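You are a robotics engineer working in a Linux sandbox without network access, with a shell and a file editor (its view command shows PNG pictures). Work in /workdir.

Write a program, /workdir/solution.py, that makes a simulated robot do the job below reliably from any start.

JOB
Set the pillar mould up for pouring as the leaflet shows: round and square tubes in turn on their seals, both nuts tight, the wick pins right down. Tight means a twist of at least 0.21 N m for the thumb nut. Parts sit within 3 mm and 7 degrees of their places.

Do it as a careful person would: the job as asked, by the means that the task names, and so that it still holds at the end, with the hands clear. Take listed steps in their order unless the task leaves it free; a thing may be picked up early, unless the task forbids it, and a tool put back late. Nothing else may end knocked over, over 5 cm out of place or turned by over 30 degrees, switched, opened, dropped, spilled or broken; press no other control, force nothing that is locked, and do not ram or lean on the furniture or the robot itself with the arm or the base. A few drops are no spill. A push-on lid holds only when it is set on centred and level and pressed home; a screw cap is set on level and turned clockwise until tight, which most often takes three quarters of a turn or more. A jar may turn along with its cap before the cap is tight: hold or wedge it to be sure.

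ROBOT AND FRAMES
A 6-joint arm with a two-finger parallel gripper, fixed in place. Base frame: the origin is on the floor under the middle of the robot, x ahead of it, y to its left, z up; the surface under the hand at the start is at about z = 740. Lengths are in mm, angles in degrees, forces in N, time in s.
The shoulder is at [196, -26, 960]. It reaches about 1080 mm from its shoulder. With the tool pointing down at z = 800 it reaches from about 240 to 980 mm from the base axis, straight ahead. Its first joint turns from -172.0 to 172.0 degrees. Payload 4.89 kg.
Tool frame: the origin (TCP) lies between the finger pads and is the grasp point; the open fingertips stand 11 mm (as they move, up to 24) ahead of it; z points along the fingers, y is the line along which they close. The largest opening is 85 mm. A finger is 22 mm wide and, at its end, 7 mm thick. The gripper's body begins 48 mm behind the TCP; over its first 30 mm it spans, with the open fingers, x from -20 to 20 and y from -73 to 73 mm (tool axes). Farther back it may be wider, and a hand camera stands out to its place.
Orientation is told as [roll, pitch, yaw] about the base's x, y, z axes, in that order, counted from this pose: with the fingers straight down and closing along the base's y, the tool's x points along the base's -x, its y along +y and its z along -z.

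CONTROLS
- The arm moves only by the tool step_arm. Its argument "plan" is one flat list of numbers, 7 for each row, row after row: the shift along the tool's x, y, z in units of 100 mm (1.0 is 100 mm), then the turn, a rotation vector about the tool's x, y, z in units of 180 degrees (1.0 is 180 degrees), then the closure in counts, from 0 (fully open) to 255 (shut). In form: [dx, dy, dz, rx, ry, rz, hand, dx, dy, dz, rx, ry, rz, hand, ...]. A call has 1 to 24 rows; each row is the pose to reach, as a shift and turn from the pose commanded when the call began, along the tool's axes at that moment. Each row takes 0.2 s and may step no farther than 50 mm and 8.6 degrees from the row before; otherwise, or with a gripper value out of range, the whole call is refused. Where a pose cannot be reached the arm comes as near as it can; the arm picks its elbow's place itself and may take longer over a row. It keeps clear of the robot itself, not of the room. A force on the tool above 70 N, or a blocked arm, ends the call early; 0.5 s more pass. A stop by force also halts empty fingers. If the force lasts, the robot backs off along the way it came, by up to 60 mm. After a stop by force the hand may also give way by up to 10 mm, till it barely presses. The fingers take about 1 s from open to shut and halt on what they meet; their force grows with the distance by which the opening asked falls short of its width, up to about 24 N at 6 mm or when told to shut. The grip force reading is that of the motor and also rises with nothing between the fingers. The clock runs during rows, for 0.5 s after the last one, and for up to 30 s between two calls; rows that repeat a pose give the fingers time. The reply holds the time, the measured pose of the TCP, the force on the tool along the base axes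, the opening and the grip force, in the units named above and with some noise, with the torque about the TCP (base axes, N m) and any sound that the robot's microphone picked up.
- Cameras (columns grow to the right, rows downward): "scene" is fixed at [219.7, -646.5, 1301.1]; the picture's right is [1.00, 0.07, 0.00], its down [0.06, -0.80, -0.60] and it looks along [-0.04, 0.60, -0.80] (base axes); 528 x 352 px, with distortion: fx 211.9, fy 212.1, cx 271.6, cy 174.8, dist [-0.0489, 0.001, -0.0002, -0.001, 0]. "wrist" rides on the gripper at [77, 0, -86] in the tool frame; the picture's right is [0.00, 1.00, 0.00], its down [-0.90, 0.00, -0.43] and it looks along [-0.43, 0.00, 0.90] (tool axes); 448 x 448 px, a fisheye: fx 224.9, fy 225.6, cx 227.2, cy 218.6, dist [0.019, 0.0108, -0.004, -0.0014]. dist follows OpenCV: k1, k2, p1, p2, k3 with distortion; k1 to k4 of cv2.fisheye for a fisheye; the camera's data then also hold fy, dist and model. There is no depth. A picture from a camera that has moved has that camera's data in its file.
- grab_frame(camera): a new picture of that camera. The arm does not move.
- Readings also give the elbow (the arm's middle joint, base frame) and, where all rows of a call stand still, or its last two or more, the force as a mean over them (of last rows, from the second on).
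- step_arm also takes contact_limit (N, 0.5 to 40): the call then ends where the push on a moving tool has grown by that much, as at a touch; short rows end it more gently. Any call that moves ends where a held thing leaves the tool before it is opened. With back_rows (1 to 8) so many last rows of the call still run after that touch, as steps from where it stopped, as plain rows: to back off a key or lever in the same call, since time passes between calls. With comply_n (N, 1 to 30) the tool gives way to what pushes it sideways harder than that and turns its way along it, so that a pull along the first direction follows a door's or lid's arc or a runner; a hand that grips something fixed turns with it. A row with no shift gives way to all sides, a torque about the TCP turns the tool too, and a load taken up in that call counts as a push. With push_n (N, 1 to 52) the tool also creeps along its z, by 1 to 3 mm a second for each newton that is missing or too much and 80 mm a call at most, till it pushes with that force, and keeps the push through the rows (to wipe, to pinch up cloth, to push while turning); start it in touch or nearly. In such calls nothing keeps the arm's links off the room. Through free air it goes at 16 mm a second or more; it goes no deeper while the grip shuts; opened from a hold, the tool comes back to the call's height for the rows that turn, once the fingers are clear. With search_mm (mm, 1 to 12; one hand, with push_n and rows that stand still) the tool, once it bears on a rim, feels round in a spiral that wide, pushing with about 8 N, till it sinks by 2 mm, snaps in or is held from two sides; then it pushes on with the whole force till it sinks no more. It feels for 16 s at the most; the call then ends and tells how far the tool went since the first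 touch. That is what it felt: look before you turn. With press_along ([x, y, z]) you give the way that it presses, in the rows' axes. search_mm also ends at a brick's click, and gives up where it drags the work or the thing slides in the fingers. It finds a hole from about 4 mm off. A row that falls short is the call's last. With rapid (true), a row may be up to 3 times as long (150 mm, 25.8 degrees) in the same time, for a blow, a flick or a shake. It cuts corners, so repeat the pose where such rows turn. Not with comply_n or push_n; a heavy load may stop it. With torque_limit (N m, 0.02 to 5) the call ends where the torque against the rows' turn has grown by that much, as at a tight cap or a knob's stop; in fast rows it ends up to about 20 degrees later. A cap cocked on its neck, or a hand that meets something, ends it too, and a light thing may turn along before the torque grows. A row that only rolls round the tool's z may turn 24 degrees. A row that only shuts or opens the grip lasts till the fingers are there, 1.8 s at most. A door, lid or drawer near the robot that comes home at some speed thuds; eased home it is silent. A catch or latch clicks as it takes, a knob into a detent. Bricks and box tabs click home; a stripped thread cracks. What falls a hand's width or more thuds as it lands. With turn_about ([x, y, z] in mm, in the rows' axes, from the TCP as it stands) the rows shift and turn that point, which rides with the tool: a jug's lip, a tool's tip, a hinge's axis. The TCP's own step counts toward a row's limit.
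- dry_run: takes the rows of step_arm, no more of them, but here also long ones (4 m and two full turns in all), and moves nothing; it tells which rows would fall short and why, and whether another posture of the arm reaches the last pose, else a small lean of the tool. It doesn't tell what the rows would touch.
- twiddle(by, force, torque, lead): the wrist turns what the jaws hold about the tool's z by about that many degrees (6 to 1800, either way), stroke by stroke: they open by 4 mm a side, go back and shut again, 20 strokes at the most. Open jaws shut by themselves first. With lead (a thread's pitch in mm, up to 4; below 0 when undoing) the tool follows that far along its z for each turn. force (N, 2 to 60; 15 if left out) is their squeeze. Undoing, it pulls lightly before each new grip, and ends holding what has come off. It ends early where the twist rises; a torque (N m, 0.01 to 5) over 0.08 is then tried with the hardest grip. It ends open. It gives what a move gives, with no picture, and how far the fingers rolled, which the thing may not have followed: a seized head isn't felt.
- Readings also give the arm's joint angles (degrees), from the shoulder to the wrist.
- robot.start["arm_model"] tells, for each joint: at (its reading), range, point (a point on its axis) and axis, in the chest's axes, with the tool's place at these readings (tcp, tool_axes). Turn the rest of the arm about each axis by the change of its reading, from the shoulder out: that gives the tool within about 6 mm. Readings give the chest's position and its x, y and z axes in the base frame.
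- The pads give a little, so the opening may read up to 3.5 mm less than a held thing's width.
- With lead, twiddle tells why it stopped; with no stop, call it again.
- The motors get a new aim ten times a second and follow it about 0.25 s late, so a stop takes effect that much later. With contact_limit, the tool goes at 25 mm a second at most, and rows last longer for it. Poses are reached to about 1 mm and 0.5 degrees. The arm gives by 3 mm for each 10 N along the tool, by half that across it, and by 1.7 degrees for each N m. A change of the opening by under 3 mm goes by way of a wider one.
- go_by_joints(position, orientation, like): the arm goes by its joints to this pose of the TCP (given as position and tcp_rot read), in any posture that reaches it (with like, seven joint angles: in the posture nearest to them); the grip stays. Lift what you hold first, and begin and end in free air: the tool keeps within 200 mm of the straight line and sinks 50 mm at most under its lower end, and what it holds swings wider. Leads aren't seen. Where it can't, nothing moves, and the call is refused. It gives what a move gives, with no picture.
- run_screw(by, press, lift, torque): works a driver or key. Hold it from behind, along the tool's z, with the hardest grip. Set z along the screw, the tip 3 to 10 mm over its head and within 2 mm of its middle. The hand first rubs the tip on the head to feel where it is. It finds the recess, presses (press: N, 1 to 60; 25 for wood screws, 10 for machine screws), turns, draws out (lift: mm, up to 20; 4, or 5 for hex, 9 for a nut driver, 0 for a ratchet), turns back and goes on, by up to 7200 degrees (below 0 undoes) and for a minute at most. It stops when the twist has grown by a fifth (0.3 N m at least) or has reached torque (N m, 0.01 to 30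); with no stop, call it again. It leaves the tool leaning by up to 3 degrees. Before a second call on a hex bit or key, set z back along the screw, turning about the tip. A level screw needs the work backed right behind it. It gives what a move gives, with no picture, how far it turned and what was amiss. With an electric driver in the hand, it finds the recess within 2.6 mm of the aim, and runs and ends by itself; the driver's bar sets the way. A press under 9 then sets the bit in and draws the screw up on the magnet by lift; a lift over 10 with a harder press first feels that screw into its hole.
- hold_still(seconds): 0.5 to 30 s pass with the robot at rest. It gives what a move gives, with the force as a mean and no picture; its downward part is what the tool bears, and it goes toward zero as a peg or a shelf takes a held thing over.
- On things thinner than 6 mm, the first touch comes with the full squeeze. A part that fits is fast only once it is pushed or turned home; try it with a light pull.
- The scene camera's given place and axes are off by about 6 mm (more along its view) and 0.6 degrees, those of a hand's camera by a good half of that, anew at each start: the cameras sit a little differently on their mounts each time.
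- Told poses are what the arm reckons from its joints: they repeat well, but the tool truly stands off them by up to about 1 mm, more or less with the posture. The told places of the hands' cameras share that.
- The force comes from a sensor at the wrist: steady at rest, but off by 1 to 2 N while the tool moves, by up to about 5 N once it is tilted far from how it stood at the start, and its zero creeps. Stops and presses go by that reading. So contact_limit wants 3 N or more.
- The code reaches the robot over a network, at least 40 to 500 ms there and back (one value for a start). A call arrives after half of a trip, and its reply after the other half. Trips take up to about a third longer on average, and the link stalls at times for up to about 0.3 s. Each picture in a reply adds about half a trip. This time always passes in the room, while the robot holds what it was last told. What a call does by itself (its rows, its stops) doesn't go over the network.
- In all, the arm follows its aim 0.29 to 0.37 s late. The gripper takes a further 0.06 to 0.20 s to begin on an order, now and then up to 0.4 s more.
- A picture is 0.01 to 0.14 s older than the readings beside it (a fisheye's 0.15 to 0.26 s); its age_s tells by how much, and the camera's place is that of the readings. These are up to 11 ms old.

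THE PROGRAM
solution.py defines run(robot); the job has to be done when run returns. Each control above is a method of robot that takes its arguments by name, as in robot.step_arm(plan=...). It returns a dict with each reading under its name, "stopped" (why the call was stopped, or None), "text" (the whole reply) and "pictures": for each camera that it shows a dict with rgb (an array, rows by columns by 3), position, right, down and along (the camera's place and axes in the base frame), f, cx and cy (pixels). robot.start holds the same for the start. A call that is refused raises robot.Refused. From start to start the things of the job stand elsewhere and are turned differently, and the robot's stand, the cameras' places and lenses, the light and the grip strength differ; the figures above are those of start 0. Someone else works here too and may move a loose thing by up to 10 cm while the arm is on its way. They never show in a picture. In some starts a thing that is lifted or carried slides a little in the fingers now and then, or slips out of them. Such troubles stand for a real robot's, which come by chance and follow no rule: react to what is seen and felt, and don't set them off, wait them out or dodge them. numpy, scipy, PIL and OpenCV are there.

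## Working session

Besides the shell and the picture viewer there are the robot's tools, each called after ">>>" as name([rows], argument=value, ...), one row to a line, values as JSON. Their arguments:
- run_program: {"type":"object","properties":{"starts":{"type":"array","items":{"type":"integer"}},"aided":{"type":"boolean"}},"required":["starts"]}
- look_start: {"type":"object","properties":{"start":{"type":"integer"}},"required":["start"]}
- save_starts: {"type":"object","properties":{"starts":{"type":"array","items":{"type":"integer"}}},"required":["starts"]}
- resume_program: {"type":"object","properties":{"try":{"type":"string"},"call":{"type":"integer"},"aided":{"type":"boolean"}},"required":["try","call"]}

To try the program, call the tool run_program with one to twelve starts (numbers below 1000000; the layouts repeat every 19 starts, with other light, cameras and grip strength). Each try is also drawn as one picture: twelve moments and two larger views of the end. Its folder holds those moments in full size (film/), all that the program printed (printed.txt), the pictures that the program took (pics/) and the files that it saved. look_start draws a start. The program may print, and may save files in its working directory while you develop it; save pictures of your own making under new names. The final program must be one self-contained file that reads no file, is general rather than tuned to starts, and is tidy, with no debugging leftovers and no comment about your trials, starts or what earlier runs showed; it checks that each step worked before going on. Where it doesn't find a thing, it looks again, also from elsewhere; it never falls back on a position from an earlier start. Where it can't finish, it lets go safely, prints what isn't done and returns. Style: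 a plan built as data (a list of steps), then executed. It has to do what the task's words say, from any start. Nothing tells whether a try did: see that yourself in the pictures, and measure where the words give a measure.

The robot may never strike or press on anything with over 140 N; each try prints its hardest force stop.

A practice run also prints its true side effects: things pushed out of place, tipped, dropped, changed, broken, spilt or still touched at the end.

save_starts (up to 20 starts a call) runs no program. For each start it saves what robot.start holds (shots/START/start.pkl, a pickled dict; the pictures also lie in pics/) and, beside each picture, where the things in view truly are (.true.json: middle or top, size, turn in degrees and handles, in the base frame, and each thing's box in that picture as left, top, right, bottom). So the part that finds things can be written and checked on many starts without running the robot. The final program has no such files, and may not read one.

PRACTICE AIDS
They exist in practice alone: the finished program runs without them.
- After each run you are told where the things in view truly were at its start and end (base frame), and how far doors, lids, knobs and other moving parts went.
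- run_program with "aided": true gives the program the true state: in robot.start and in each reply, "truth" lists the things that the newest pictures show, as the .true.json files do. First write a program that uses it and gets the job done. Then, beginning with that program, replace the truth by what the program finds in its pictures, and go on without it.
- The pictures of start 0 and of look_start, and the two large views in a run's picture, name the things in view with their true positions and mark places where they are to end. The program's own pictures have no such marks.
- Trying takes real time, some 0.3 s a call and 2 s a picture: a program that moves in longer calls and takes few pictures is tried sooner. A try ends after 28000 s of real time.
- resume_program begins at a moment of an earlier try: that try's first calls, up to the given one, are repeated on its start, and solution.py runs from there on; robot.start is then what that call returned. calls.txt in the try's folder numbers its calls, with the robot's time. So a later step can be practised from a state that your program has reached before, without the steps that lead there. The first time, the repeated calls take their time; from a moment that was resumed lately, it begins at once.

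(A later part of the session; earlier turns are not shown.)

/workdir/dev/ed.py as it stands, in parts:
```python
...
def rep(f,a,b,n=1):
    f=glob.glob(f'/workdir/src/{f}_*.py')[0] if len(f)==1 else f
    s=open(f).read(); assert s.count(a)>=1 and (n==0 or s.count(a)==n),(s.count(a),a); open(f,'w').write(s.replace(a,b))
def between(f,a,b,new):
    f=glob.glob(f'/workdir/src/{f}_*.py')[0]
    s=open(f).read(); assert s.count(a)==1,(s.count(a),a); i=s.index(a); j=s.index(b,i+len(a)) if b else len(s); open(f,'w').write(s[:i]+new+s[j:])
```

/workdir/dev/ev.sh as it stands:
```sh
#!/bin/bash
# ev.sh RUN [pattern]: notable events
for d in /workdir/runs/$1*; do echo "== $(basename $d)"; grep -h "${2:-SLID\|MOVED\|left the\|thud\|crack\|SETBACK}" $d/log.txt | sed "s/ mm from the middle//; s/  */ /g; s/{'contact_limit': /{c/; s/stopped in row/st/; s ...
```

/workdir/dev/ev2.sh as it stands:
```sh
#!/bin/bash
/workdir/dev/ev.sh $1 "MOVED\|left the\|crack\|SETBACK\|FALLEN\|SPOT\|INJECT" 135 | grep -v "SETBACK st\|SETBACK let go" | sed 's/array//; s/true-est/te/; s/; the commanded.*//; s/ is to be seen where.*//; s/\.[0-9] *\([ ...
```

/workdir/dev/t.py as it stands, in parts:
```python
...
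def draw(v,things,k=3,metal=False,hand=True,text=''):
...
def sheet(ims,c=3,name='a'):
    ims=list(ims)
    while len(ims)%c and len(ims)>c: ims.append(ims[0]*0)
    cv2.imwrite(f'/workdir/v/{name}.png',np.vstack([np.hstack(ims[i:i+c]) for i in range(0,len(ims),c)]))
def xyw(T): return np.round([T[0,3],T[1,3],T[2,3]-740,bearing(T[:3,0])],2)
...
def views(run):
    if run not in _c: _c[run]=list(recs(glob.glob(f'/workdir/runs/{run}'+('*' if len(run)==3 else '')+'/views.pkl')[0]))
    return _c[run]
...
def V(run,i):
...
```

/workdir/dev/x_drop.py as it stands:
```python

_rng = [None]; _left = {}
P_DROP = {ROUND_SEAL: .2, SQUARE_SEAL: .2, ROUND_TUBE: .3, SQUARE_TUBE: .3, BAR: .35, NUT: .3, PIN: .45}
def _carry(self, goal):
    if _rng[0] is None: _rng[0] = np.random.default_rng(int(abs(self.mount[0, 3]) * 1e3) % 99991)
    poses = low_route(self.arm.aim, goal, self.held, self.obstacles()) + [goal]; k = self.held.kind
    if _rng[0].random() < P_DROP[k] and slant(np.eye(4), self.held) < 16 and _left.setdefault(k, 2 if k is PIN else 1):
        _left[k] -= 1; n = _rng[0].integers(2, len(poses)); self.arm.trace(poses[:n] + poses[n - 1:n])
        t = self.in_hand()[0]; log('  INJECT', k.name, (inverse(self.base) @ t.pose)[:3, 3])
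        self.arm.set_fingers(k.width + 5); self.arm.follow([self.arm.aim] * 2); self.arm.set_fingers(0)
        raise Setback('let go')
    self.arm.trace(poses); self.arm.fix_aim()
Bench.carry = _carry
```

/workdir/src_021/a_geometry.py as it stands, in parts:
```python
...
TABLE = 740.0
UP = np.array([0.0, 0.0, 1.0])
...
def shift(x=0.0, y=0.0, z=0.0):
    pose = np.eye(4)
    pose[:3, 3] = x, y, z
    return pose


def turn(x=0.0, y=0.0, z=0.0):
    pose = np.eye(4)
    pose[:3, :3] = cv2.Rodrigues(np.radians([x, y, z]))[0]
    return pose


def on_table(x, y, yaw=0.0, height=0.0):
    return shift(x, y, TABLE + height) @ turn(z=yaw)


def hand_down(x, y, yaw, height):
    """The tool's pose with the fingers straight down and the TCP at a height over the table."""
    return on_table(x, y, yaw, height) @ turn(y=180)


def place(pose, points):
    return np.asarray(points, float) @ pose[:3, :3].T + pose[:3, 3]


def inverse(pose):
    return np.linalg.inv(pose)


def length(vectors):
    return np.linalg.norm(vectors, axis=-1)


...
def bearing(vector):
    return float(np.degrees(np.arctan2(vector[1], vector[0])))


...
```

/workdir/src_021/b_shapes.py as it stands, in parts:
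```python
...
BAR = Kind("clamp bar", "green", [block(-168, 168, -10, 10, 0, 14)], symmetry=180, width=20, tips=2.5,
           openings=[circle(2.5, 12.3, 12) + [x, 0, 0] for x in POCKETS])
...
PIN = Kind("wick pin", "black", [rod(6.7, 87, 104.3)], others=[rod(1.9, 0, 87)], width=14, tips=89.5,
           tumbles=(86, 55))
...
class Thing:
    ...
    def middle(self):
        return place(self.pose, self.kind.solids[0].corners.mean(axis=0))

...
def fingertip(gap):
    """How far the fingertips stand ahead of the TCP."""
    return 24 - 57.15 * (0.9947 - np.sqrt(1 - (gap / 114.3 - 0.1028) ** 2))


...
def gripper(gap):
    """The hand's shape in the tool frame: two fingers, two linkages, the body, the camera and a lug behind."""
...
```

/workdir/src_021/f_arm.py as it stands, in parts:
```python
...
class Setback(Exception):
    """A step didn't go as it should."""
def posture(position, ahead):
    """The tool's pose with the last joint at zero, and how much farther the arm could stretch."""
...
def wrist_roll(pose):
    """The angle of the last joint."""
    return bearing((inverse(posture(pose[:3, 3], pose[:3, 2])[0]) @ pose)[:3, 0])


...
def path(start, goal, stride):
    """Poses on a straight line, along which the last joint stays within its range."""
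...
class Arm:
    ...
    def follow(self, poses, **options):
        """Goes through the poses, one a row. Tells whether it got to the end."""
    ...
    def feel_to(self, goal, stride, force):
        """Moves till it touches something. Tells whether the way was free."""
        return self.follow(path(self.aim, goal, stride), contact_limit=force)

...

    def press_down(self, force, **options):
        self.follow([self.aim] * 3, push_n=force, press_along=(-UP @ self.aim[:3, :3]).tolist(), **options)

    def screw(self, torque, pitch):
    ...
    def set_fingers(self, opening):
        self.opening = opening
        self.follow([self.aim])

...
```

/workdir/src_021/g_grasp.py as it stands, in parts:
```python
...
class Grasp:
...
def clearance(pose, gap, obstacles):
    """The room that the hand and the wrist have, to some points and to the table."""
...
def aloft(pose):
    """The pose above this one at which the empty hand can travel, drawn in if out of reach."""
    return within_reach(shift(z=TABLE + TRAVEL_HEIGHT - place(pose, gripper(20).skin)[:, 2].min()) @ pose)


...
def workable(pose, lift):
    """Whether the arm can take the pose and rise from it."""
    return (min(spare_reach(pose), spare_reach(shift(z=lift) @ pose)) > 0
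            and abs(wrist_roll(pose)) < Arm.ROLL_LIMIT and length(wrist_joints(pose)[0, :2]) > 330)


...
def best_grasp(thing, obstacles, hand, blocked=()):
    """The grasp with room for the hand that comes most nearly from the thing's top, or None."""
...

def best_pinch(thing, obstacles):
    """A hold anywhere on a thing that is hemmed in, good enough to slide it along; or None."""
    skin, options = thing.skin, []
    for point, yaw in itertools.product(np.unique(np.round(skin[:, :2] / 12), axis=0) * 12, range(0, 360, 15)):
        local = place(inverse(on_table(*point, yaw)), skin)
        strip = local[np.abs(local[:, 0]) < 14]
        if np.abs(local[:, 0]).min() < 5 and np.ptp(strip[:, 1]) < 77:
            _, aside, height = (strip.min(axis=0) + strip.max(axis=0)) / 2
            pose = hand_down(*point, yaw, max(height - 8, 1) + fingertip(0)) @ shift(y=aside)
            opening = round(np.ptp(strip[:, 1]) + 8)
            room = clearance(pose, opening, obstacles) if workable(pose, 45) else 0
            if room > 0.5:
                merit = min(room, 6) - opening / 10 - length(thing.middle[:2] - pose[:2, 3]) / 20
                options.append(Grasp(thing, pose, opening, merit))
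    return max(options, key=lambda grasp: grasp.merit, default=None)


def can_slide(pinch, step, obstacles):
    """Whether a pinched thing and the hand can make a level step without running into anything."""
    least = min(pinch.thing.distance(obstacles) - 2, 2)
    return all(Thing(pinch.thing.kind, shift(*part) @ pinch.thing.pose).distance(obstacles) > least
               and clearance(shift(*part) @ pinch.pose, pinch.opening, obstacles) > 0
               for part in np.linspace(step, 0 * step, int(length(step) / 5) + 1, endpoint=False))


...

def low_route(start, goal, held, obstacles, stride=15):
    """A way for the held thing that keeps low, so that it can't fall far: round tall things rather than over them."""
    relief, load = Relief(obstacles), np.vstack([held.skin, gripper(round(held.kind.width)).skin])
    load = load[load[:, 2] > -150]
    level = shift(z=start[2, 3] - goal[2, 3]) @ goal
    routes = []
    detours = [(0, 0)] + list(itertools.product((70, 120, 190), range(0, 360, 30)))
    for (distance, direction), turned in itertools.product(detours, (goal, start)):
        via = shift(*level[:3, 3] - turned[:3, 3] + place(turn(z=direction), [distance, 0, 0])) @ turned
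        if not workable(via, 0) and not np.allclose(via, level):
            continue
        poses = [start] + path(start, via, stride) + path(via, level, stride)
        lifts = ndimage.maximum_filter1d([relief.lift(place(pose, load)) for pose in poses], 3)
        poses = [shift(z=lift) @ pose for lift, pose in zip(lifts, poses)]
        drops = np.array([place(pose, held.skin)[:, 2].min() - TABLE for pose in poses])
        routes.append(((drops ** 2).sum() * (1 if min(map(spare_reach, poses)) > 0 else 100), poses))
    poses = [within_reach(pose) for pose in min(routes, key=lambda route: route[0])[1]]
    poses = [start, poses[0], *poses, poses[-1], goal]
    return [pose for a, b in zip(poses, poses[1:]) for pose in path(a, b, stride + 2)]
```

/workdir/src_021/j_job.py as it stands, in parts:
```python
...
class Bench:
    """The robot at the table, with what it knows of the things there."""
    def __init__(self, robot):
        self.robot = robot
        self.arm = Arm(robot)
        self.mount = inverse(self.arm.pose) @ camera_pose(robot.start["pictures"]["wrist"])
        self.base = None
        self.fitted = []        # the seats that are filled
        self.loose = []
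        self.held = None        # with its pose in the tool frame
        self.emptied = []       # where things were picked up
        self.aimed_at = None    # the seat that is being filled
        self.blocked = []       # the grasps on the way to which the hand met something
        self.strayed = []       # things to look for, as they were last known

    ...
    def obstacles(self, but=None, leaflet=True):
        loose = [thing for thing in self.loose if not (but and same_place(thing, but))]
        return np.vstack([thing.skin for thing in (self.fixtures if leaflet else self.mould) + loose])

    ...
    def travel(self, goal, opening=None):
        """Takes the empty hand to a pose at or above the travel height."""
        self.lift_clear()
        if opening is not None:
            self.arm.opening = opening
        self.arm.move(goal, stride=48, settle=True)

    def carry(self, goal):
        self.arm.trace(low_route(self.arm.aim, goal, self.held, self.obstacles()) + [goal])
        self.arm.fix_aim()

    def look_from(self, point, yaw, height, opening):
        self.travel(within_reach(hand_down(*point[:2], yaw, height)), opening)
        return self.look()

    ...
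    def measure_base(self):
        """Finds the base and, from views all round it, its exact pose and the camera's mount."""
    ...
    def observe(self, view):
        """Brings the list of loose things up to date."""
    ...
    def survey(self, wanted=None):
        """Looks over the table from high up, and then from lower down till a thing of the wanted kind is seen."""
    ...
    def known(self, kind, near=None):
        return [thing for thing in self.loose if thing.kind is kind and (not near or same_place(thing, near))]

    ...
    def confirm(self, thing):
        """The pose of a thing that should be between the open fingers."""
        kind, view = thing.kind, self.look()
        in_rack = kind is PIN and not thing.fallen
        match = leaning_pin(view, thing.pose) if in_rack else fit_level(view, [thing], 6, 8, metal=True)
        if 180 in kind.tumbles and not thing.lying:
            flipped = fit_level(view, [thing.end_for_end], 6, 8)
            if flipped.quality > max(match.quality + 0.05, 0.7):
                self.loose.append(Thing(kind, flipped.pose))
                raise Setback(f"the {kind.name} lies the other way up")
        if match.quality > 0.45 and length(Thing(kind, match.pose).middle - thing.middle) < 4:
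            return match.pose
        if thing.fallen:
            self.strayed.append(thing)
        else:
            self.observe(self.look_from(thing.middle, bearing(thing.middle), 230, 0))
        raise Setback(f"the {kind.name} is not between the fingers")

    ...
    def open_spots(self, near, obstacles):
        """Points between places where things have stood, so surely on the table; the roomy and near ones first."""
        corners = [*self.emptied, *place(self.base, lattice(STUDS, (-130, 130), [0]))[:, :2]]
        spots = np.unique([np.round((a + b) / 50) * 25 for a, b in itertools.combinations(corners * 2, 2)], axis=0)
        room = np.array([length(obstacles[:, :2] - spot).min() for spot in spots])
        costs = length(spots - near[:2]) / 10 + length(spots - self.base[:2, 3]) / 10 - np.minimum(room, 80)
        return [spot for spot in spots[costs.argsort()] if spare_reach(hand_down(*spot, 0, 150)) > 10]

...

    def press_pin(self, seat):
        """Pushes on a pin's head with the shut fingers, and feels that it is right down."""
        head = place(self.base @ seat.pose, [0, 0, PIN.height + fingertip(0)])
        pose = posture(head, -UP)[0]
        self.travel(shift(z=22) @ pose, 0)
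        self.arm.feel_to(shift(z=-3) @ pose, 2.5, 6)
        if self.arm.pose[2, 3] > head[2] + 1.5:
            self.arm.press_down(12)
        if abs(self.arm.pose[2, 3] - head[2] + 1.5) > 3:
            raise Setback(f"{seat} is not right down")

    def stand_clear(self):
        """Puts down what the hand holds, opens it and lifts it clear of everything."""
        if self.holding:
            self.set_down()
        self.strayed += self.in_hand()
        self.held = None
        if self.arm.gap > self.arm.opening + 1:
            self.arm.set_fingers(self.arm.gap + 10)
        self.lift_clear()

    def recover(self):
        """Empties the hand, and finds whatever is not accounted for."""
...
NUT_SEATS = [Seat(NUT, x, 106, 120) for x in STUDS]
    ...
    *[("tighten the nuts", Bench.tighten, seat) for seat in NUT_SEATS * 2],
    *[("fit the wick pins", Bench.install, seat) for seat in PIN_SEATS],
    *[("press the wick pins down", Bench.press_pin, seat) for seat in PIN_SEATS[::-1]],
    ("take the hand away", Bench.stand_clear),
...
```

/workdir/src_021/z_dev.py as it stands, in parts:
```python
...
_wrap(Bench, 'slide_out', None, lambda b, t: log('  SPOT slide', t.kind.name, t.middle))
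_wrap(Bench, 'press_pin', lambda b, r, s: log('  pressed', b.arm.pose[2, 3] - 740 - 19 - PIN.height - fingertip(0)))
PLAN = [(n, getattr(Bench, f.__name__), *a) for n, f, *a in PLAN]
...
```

View /workdir/v/a.png

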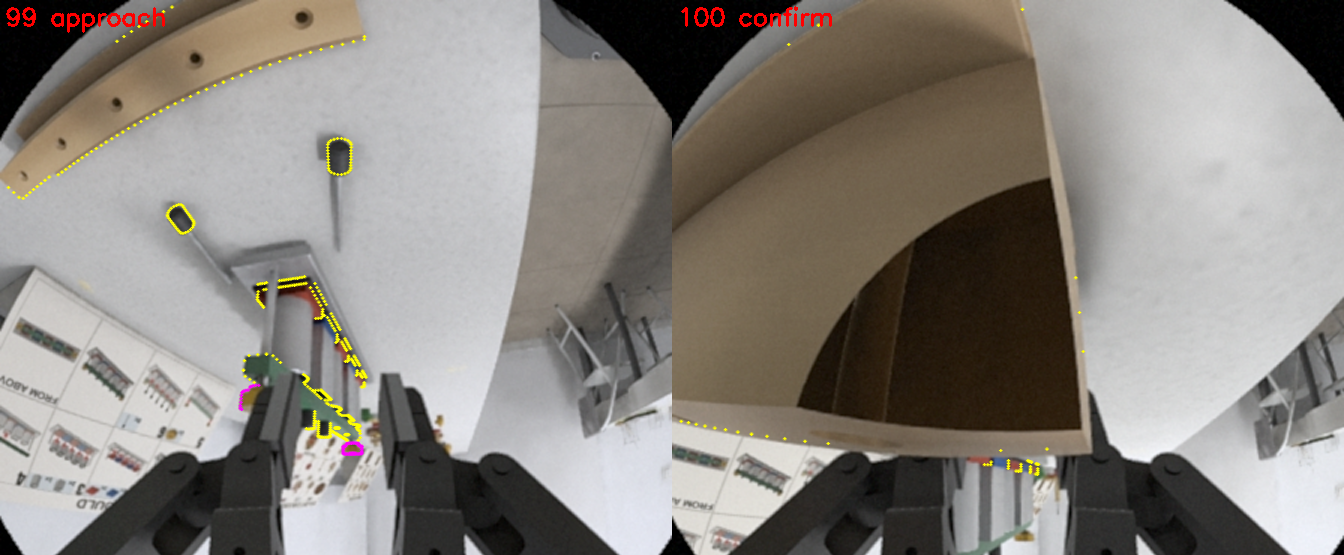

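```bash
cd /workdir && dev/ev2.sh 021_start10 | head -30; dev/ev2.sh 021_start14 | tail -14; python3 - <<'E'
exec(open('/workdir/dev/t.py').read())
ims=[]
for run,ii in (('021_start10',(76,77,78)),('021_start14',(98,99,100))):
    for i in ii:
        v=V(run,i); ims.append(draw(v,[],1.3,hand=False,text=f'{i} {v.by}')[:480])
sheet(ims,3)
E
```

```text
== 021_start10
 172 SETBACK the round seal is askew in the fingers v22 0.57/0.59 [694, -451, 795]
 172 SPOT round seal [ 625. -350. 746] tilt 0 lean 0
 242 INJECT square seal [106 222 28]
 263 v30 FALLEN square seal (([ 640, -215, 746]), 0, 'te [-0 0 -0] tilt 0') 24s
 463 INJECT round tube [-0 -0 48]
 483 FALLEN into True 0.99/0.98 0.98/0.98 0.99/0.98
 500 SPOT square tube [ 850. -250. 772] tilt 0 lean 30
 532 #220 {} [831, -266, 847] gap 0 j6 -35 st 8: the held thing left the tool
 551 v58 FALLEN square tube (([ 845, -253. , 772]), 0, 'te [ 0 -0. -0] tilt 0') 42s
 603 INJECT square tube [83 32 48]
 608 SPOT square tube [ 650. -325. 772] tilt 0 lean 0
 713 INJECT clamp bar [ 20 -51 105. ]
 732 FALLEN into False 0.91/0.53 0.25/0.71 0.23/0.73
 747 v76 FALLEN clamp bar (([ 742, -482, 747. ]), 0, '') 82s
 797 SPOT slide clamp bar [ 743 -482 747. ]
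 840 v83 FALLEN clamp bar (([ 737, -484, 747. ]), 0, '') 83s
 840 SETBACK no clamp bar
 889 SPOT slide clamp bar [ 737 -485 747. ]
 909 #336 {c8} [617, -602, 764] gap 0 j6 -146 st 3: the held thing left the tool
 930 v90 FALLEN clamp bar (([ 742, -478, 747. ]), 0, '') 95s
 930 SETBACK no clamp bar
 979 SPOT slide clamp bar [ 742 -478 747. ]
1021 v97 FALLEN clamp bar (([ 752., -492., 747.]), 0, '') 85s
1021 SETBACK no clamp bar
 676 v76 FALLEN square tube None 43s
 762 v82 FALLEN square tube (([ 517, -295, 801. ]), 6, 'te [-0 -0 1. ] tilt 6') 41s
 803 SPOT square tube [ 425. -225. 772] tilt 0 lean 6
 892 INJECT clamp bar [-13 -58 102. ]
 909 v98 FALLEN clamp bar (([ 507, -389, 747. ]), 0, '') 93s
 955 SPOT slide clamp bar [ 505 -390 747. ]
 992 v105 FALLEN clamp bar (([ 508, -385, 747. ]), 0, '') 82s
 992 SETBACK no clamp bar
1037 SPOT slide clamp bar [ 507 -386 747. ]
1077 v112 FALLEN clamp bar (([ 492, -393, 747. ]), 0, '') 78s
1077 SETBACK no clamp bar
1122 SPOT slide clamp bar [ 491 -394 747. ]
1160 v119 FALLEN clamp bar (([ 484, -398, 747. ]), 0, '') 82s
1160 SETBACK no clamp bar
```

View /workdir/v/a.png

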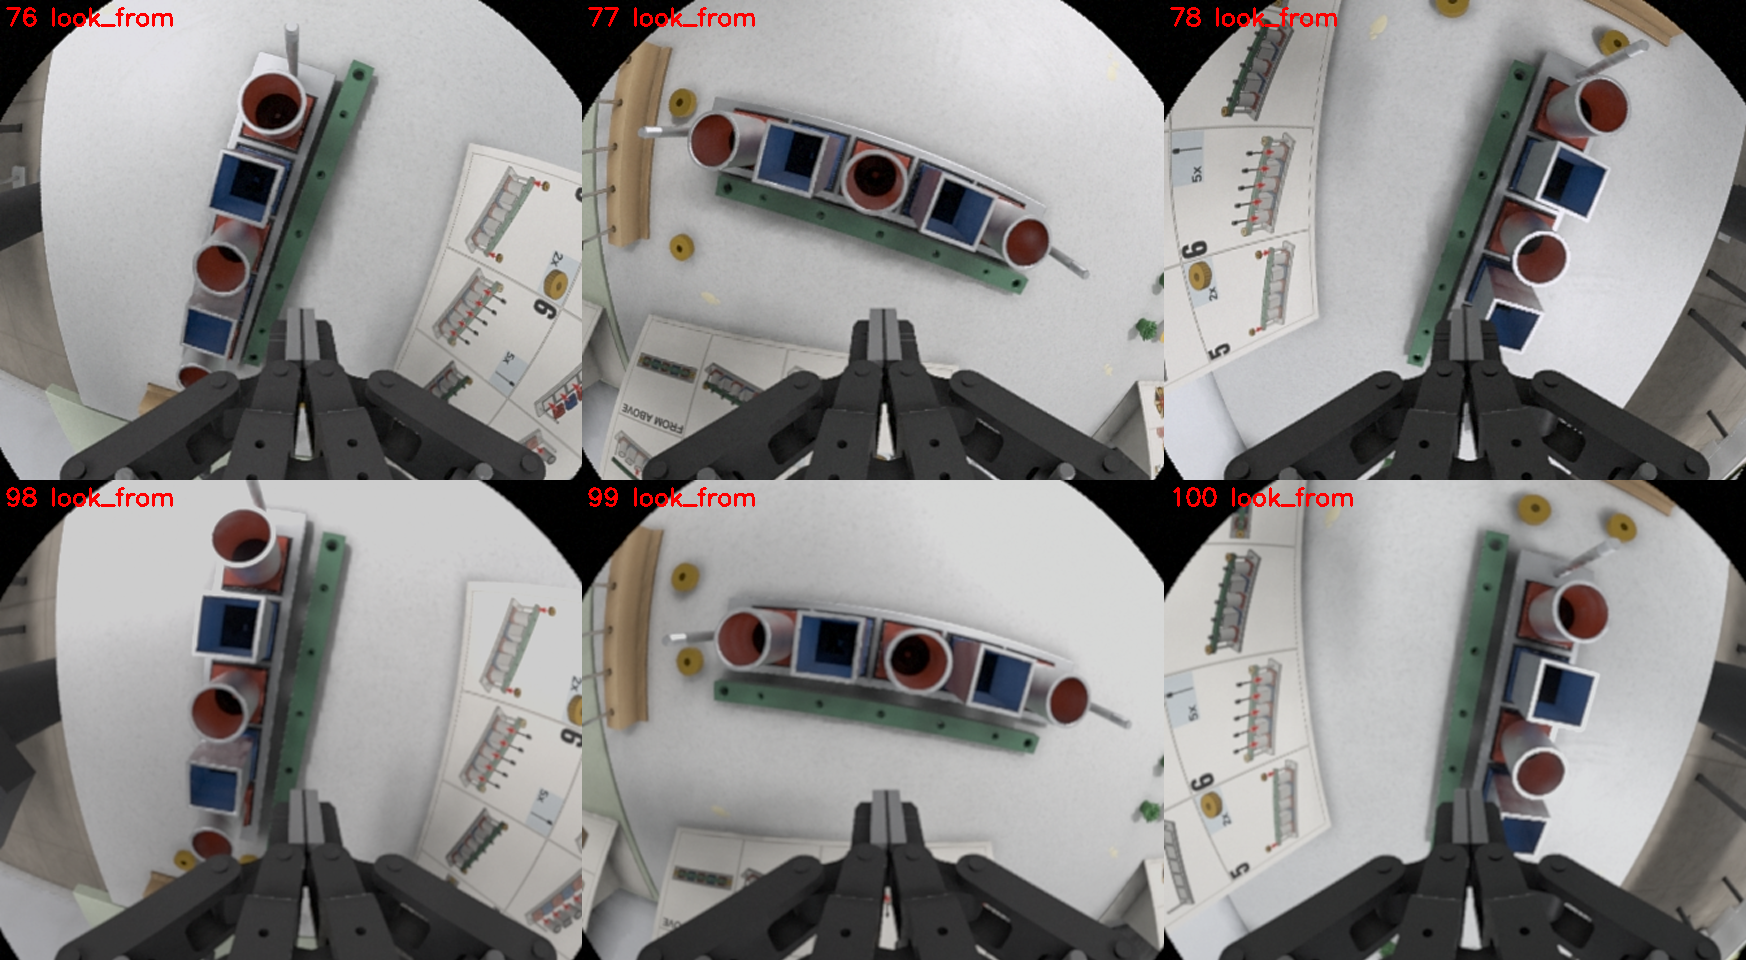

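```bash
cd /workdir && cat > dev/x_drag.py <<'E'

def experiment(r):
    b = Bench(r); b.measure_base(); b.survey()
    for lean, force in ((25, 4), (25, 10), (0, 10)):
        bar = b.known(BAR)[0]
        away = bar.pose[:3, 1] * np.sign(bar.pose[:3, 1] @ (b.base[:3, 3] - bar.middle)) * (1 if force == 4 or lean == 0 else -1)
        top = bar.middle + [0, 0, 7]
        opts = [shift(*top) @ turn(z=bearing(away) + yaw) @ turn(y=180 + s * lean) @ shift(z=-fingertip(0)) for yaw, s in ((0, 1), (180, -1))]
        pose = min(opts, key=lambda p: abs(wrist_roll(p)))
        low = place(pose, gripper(0).solids[0].corners); low = low[low[:, 2].argmin()]
        if lean: pose = shift(*(top - low) @ np.outer(away, away)) @ shift(z=top[2] - low[2]) @ pose
        b.travel(aloft(pose), 0)
        b.arm.feel_to(shift(z=15) @ pose, 10, 7); b.arm.feel_to(shift(z=-3) @ pose, 1.5, 4)
        a = b.arm.aim
        b.arm.follow([a] * 3 + path(a, shift(*25 * away) @ a, 3), push_n=force, press_along=(-UP @ a[:3, :3]).tolist())
        b.observe(b.look_from(bar.middle, bearing(bar.middle), 300, 0))
        print(lean, force, 'away', away, 'moved', b.known(BAR)[0].middle - bar.middle, bearing(b.known(BAR)[0].pose[:3, 0]) - bearing(bar.pose[:3, 0]))
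E
python3 dev/build.py extra=dev/x_drag.py
```

```text
1686 lines
```

>>> run_program(starts=[7], aided=true)

```text
start 7: the program ran to its end; ended at 106 s after 49 calls; force stops 0; side effects: none; picture: runs/022_start7/film.png
truly, at the start (base frame, mm): mould base middle [652.0, -367.0, 800.0], turned -140.0 degrees; round mould seal middle [709.0, -150.0, 750.0], turned -35.0 degrees; round mould tube middle [768.0, -111.0, 772.0], turned -130.0 degrees; wick pin middle [340.0, -517.0, 799.0], turned -139.0 degrees; square mould seal middle [633.0, -229.0, 750.0], turned -94.0 degrees; square mould tube middle [807.0, -193.0, 772.0], turned -130.0 degrees; wick pin middle [367.0, -550.0, 799.0], turned -139.0 degrees; round mould seal middle [503.0, -351.0, 750.0], turned 36.0 degrees; round mould tube middle [899.0, -217.0, 772.0], turned 20.0 degrees; wick pin middle [399.0, -584.0, 799.0], turned -139.0 degrees; square mould seal middle [420.0, -387.0, 750.0], turned 26.0 degrees; square mould tube middle [1045.0, -260.0, 772.0], turned 152.0 degrees; wick pin middle [426.0, -618.0, 799.0], turned -139.0 degrees; round mould seal middle [549.0, -280.0, 750.0], turned -89.0 degrees; round mould tube middle [801.0, -402.0, 772.0], turned -147.0 degrees; wick pin middle [457.0, -651.0, 799.0], turned -139.0 degrees
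truly, at the end (base frame, mm): mould base middle [652.0, -367.0, 800.0], turned -140.0 degrees; round mould seal middle [709.0, -150.0, 750.0], turned -35.0 degrees; round mould tube middle [768.0, -111.0, 772.0], turned -130.0 degrees; wick pin middle [340.0, -517.0, 799.0], turned -139.0 degrees; square mould seal middle [633.0, -229.0, 750.0], turned -94.0 degrees; square mould tube middle [807.0, -193.0, 772.0], turned -130.0 degrees; wick pin middle [367.0, -550.0, 799.0], turned -139.0 degrees; round mould seal middle [503.0, -351.0, 750.0], turned 36.0 degrees; round mould tube middle [899.0, -217.0, 772.0], turned 20.0 degrees; wick pin middle [399.0, -584.0, 799.0], turned -139.0 degrees; square mould seal middle [420.0, -387.0, 750.0], turned 26.0 degrees; square mould tube middle [1045.0, -260.0, 772.0], turned 152.0 degrees; wick pin middle [426.0, -618.0, 799.0], turned -139.0 degrees; round mould seal middle [549.0, -280.0, 750.0], turned -89.0 degrees; round mould tube middle [789.0, -389.0, 772.0], turned -148.0 degrees; wick pin middle [457.0, -651.0, 799.0], turned -139.0 degrees
25 4 away [-0.7  0.7  0. ] moved [-16.5  18.9   0. ] 0.05360772055416163
25 10 away [ 0.7 -0.7 -0. ] moved [-0.5 -0.4  0. ] -0.00645074239080401
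0 10 away [-0.7  0.7  0. ] moved [-15.6  16.9   0. ] 0.27437206249132373
sim 105 real 116 calls 49 views 14
```

```bash
cd /workdir && tail -14 runs/022_start7/log.txt | cut -c1-260
```

```text
  40.6   v9 observe 3 2 3 1 1 2 1 5
  45.5   v10 observe 3 2 3 2 1 2 1 5
  51.2     #27 {'contact_limit': 7} [799.1, -487.0, 795.8] F [0.1, -1.5, -1.8] T [0.09, -0.06, 0.06] gap 0.0 j6 5.5 
  56.5     #28 {'contact_limit': 4} [798.9, -487.0, 779.9] F [-0.5, -0.5, 2.4] T [0.07, -0.03, 0.04] gap 0.0 j6 5.5 
  60.1     #29 {'push_n': 4} [783.0, -469.4, 779.9] F [1.8, -2.9, 3.7] T [-0.03, -0.09, 0.04] gap 0.0 j6 5.6 
  69.0   v11 observe 3 2 3 2 1 2 1 5
  72.5     #35 {'contact_limit': 7} [726.2, -434.5, 891.5] F [-1.0, 0.8, 1.6] T [-0.19, -0.2, -0.03] gap 0.0 j6 3.5 out of reach, approached as far as the arm can: row 2 (row 2: joint 3 at its end (1 is at the shoulder); short by 9.0 mm and 0.0 degrees)
  74.2     #36 {'contact_limit': 4} [730.3, -437.3, 880.1] F [-0.9, 1.1, 2.3] T [-0.24, -0.24, -0.02] gap 0.0 j6 3.6 out of reach, approached as far as the arm can: row 10 (row 10: joint 3 at its end (1 is at the shoulder); short by 3.0 mm and 0.0 degrees)
  77.2     #37 {'push_n': 10} [732.4, -439.4, 871.6] F [-0.7, 1.0, 1.9] T [-0.21, -0.19, 0.0] gap 0.0 j6 3.6 out of reach, approached as far as the arm can: row 5 (row 5: joint 3 at its end (1 is at the shoulder); short by 1.0 mm and 0.0 degrees)
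  84.1   v12 observe 3 2 3 2 1 2 1 5
  87.4     #43 {'contact_limit': 7} [781.9, -468.4, 793.0] F [-0.5, 0.5, 0.2] T [-0.08, -0.07, 0.0] gap 0.0 j6 5.4 
  92.7     #44 {'contact_limit': 4} [782.1, -468.6, 777.6] F [0.4, 0.0, 0.8] T [-0.02, -0.01, 0.01] gap 0.0 j6 5.3 stopped in row 12: the force on the tool changed by as much as was asked; the commanded pose now lies on the row's line, as far along as the tool
  96.4     #45 {'push_n': 10} [766.7, -452.3, 777.6] F [2.8, -3.9, 9.3] T [0.05, -0.05, 0.03] gap 0.0 j6 5.5 
 105.0   v13 observe 3 2 3 2 1 2 1 5
```

```bash
cd /workdir && cat dev/ed.py && python3 - <<'E'
exec(open('dev/ed.py').read())
between('g','def best_pinch','def can_slide','''def best_pinch(thing, obstacles):
    """A hold that is good enough to slide a hemmed-in thing: round a piece of it, or shut on its top; or None."""
    skin, yaws = thing.skin, range(0, 360, 15)
    top = skin[:, 2].max() - TABLE + fingertip(0)
    holds = [Grasp(thing, hand_down(*thing.middle[:2], yaw, top), 0, -20) for yaw in yaws]
    for point, yaw in itertools.product(np.unique(np.round(skin[:, :2] / 12), axis=0) * 12, yaws):
        local, off_middle = place(inverse(on_table(*point, yaw)), skin), length(point - thing.middle[:2])
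        strip = local[np.abs(local[:, 0]) < 14]
        if off_middle < 100 and np.abs(local[:, 0]).min() < 5 and np.ptp(strip[:, 1]) < 77:
            _, aside, height = (strip.min(axis=0) + strip.max(axis=0)) / 2
            pose = hand_down(*point, yaw, max(height - 8, 1) + fingertip(0)) @ shift(y=aside)
            opening = round(np.ptp(strip[:, 1]) + 8)
            holds.append(Grasp(thing, pose, opening, -opening / 10 - off_middle / 20))
    rooms = [(hold, clearance(hold.pose, hold.opening, obstacles)) for hold in holds if workable(hold.pose, 45)]
    options = [(hold.merit + min(room, 6), hold) for hold, room in rooms if room > 0.5]
    return max(options, key=lambda option: option[0], default=(0, None))[1]


''')
rep('g','''def low_route(start, goal, held, obstacles, stride=15):
    """A way for the held thing that keeps low, so that it can't fall far: round tall things rather than over them."""
''','''def low_route(start, goal, held, obstacles, base, stride=15):
    """A way for the held thing on which a fall would do least harm.

    It leads round tall things rather than over them, and behind the mould rather than by the table's edge."""
''')
rep('g','''        routes.append(((drops ** 2).sum() * (1 if min(map(spare_reach, poses)) > 0 else 100), poses))
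''','''        risks = np.interp([(inverse(base) @ pose)[1, 3] for pose in poses], (0, 50), (1, 2)) * drops ** 2
        routes.append((risks.sum() * (1 if min(map(spare_reach, poses)) > 0 else 100), poses))
''')
rep('j','self.held, self.obstacles()) + [goal])','self.held, self.obstacles(), self.base) + [goal])')
rep('j','''                self.arm.set_fingers(0)
                self.arm.feel_to(shift(*step, 1) @ self.arm.aim, 5, 8)
                return self.recover()
''','''                if pinch.opening:
                    self.arm.set_fingers(0)
                    self.arm.feel_to(shift(*step, 1) @ self.arm.aim, 5, 8)
                else:
                    self.arm.press_down(6, [shift(*part) @ self.arm.aim for part in np.linspace(0 * step, step, 21)])
                return self.recover()
''')
rep('f','''    def press_down(self, force, **options):
        self.follow([self.aim] * 3, push_n=force, press_along=(-UP @ self.aim[:3, :3]).tolist(), **options)
''','''    def press_down(self, force, way=(), **options):
        downward = (-UP @ self.aim[:3, :3]).tolist()
        self.follow([self.aim] * 3 + list(way), push_n=force, press_along=downward, **options)
''')
rep('j','''        if thing.fallen:
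            self.strayed.append(thing)
        else:
''','''        if thing.fallen:
            self.strayed.append(thing)
            self.failed.append(self.arm.pose)
        else:
''')
rep('j','''            self.strayed.append(thing)
            raise Setback(f"the fingers did not close''','''            self.strayed.append(thing)
            self.failed.append(grasp.pose)
            raise Setback(f"the fingers did not close''')
rep('j','self.blocked = []       # the grasps on the way to which the hand met something',"self.failed = []        # the tool's poses in grasps that came to nothing")
rep('j','self.blocked','self.failed',0)
rep('g','blocked','failed',0)
between('j','    def press_pin','    def stand_clear','''    def press_on(self, seat):
        """Pushes on a part's top with the shut fingers, and feels that it is right down."""
        top = place(self.base @ seat.pose, [0, 0, seat.kind.height + fingertip(0)])
        pose = posture(top, -UP)[0]
        self.travel(shift(z=22) @ pose, 0)
        self.arm.feel_to(shift(z=-3) @ pose, 2.5, 6)
        if self.arm.pose[2, 3] > top[2] + 1.5:
            self.arm.press_down(12)
        if abs(self.arm.pose[2, 3] - top[2] + 1.5) > 3:
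            raise Setback(f"{seat} is not right down")

''')
rep('j','''    *[("fit the wick pins"''','''    *[("check that the nuts are down", Bench.press_on, seat) for seat in NUT_SEATS[::-1]],
    *[("fit the wick pins"''')
rep('j','Bench.press_pin','Bench.press_on')
rep('z',"'press_pin', lambda b, r, s: log('  pressed', b.arm.pose[2, 3] - 740 - 19 - PIN.height - fingertip(0))","'press_on', lambda b, r, s: log('  pressed %.1f' % (b.arm.pose[2, 3] - 740 - s.height - s.kind.height - fingertip(0)))")
E
sed -i 's/self.held, self.obstacles())/self.held, self.obstacles(), self.base)/' dev/x_drop.py
python3 - <<'E'
exec(open('/workdir/dev/t.py').read())
for run,i in (('021_start10',79),('021_start14',101)):
    v=V(run,i); b=v.b; b.failed=[]
    t=b.known(BAR)[0]; obs=b.obstacles(but=t,leaflet=False); t0=time.time(); p=best_pinch(t,obs)
    print(run,p and (p.opening,xyw(inverse(b.base)@p.pose),clearance(p.pose,0,obs)),time.time()-t0)
    for spot in b.open_spots(t.middle,b.obstacles(but=t)):
        step=spot-t.middle[:2]; m=Thing(t.kind,shift(*step)@t.pose)
        if can_slide(p,step,obs) and best_grasp(m,obs,p.pose): print(step,xyw(inverse(b.base)@m.pose),time.time()-t0); break
# pin routes
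for run in ('021_start7','021_start3','017_start19'):
    vs=views(run)
    for i,r in enumerate(vs):
        if r['by']=='insert' and r['state']['held'][0] in('wick pin','clamp bar','thumb nut') and vs[i-1]['by']=='confirm':
            v=V(run,i); b=v.b; P=low_route(vs[i-1]['hand'],r['hand'],b.held,b.obstacles(),b.base)
            L=np.array([(inverse(b.base)@p)[:3,3] for p in P]); print(run,i,b.held.kind.name,L[0],L[-1][0].round(),'aside range',L[:,1].min().round(),L[:,1].max().round(),L[-8].round(),len(P))
E
```

```text
import glob
def rep(f,a,b,n=1):
    f=glob.glob(f'/workdir/src/{f}_*.py')[0] if len(f)==1 else f
    s=open(f).read(); assert s.count(a)>=1 and (n==0 or s.count(a)==n),(s.count(a),a); open(f,'w').write(s.replace(a,b))
def between(f,a,b,new):
    f=glob.glob(f'/workdir/src/{f}_*.py')[0]
    s=open(f).read(); assert s.count(a)==1,(s.count(a),a); i=s.index(a); j=s.index(b,i+len(a)) if b else len(s); open(f,'w').write(s[:i]+new+s[j:])
021_start10 (0, array([  21.08,  -51.36, -702.  ,   82.  ]), np.float64(4.459348238887969)) 3.2273240089416504
[ 32.6  -42.45] [  20.64 -104.88 -740.     -0.65] 3.3288142681121826
021_start14 (0, array([ -12.73,  -58.83, -702.  ,   76.98]), np.float64(7.810867479881862)) 2.655374765396118
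[ 42.47 -35.37] [  -5.81 -113.67 -740.     -0.66] 2.769941806793213
021_start7 67 clamp bar [  37.41 -186.46   41.12] -0.0 aside range -186.0 -0.0 [-10. -59. 129.] 27
021_start7 71 thumb nut [-119.38 -125.8    42.4 ] -157.0 aside range -126.0 -0.0 [-166.  -56.  133.] 20
021_start7 75 thumb nut [-222.51  -39.3    43.61] 156.0 aside range -146.0 0.0 [119. -45. 143.] 47
021_start7 89 wick pin [-332.51  -50.77  135.28] -113.0 aside range -92.0 0.0 [-144.  -37.  205.] 30
021_start7 93 wick pin [-331.07  -95.66  136.27] -57.0 aside range -96.0 0.0 [-88. -36. 203.] 32
021_start7 97 wick pin [-335.29   83.71  135.48] -1.0 aside range -92.0 84.0 [-32. -37. 203.] 42
021_start3 62 clamp bar [-18.6  -96.85  40.4 ] 0.0 aside range -97.0 0.0 [-17. -53. 131.] 18
021_start3 71 thumb nut [-209.9    56.77   41.9 ] -156.0 aside range -15.0 57.0 [-200.  -10.  132.] 26
021_start3 75 thumb nut [-218.87  -20.93   44.54] 157.0 aside range -127.0 0.0 [113. -39. 143.] 44
021_start3 79 wick pin [-294.5    51.59  135.68] -114.0 aside range -47.0 52.0 [-150.  -32.  200.] 27
021_start3 83 wick pin [-300.57    6.66  135.78] -60.0 aside range -67.0 7.0 [-74. -43. 203.] 32
021_start3 87 wick pin [-289.5    96.22  135.68] -2.0 aside range -128.0 96.0 [-45. -39. 219.] 42
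021_start3 91 wick pin [-305.16  -38.28  135.78] 61.0 aside range -81.0 -0.0 [ 25. -33. 203.] 38
021_start3 107 wick pin [  65.89 -115.59   39.32] 132.0 aside range -116.0 -0.0 [118. -43. 198.] 29
017_start19 65 clamp bar [-33.62 117.79  40.6 ] 0.0 aside range 0.0 118.0 [-16.  58. 129.] 19
017_start19 69 thumb nut [-182.07 -158.12   41.81] -156.0 aside range -158.0 0.0 [-199.  -12.  132.] 26
017_start19 86 thumb nut [   3.07 -129.73   41.91] 155.0 aside range -130.0 -0.0 [140. -58. 133.] 28
017_start19 96 wick pin [-269.9    12.03  135.88] -114.0 aside range -50.0 12.0 [-147.  -34.  203.] 25
017_start19 100 wick pin [-267.34   59.49  135.77] -60.0 aside range -86.0 59.0 [-94. -35. 203.] 32
017_start19 104 wick pin [-272.77  -31.62  135.78] -2.0 aside range -85.0 0.0 [-36. -35. 203.] 32
017_start19 108 wick pin [-275.63  -77.54  135.38] 60.0 aside range -85.0 0.0 [ 26. -34. 203.] 36
017_start19 112 wick pin [-278.28 -121.82  136.17] 116.0 aside range -122.0 -0.0 [ 82. -35. 204.] 40
```

```bash
cd /workdir && python3 dev/build.py && rm -rf src_023 && cp -r src src_023
```

```text
1680 lines
```

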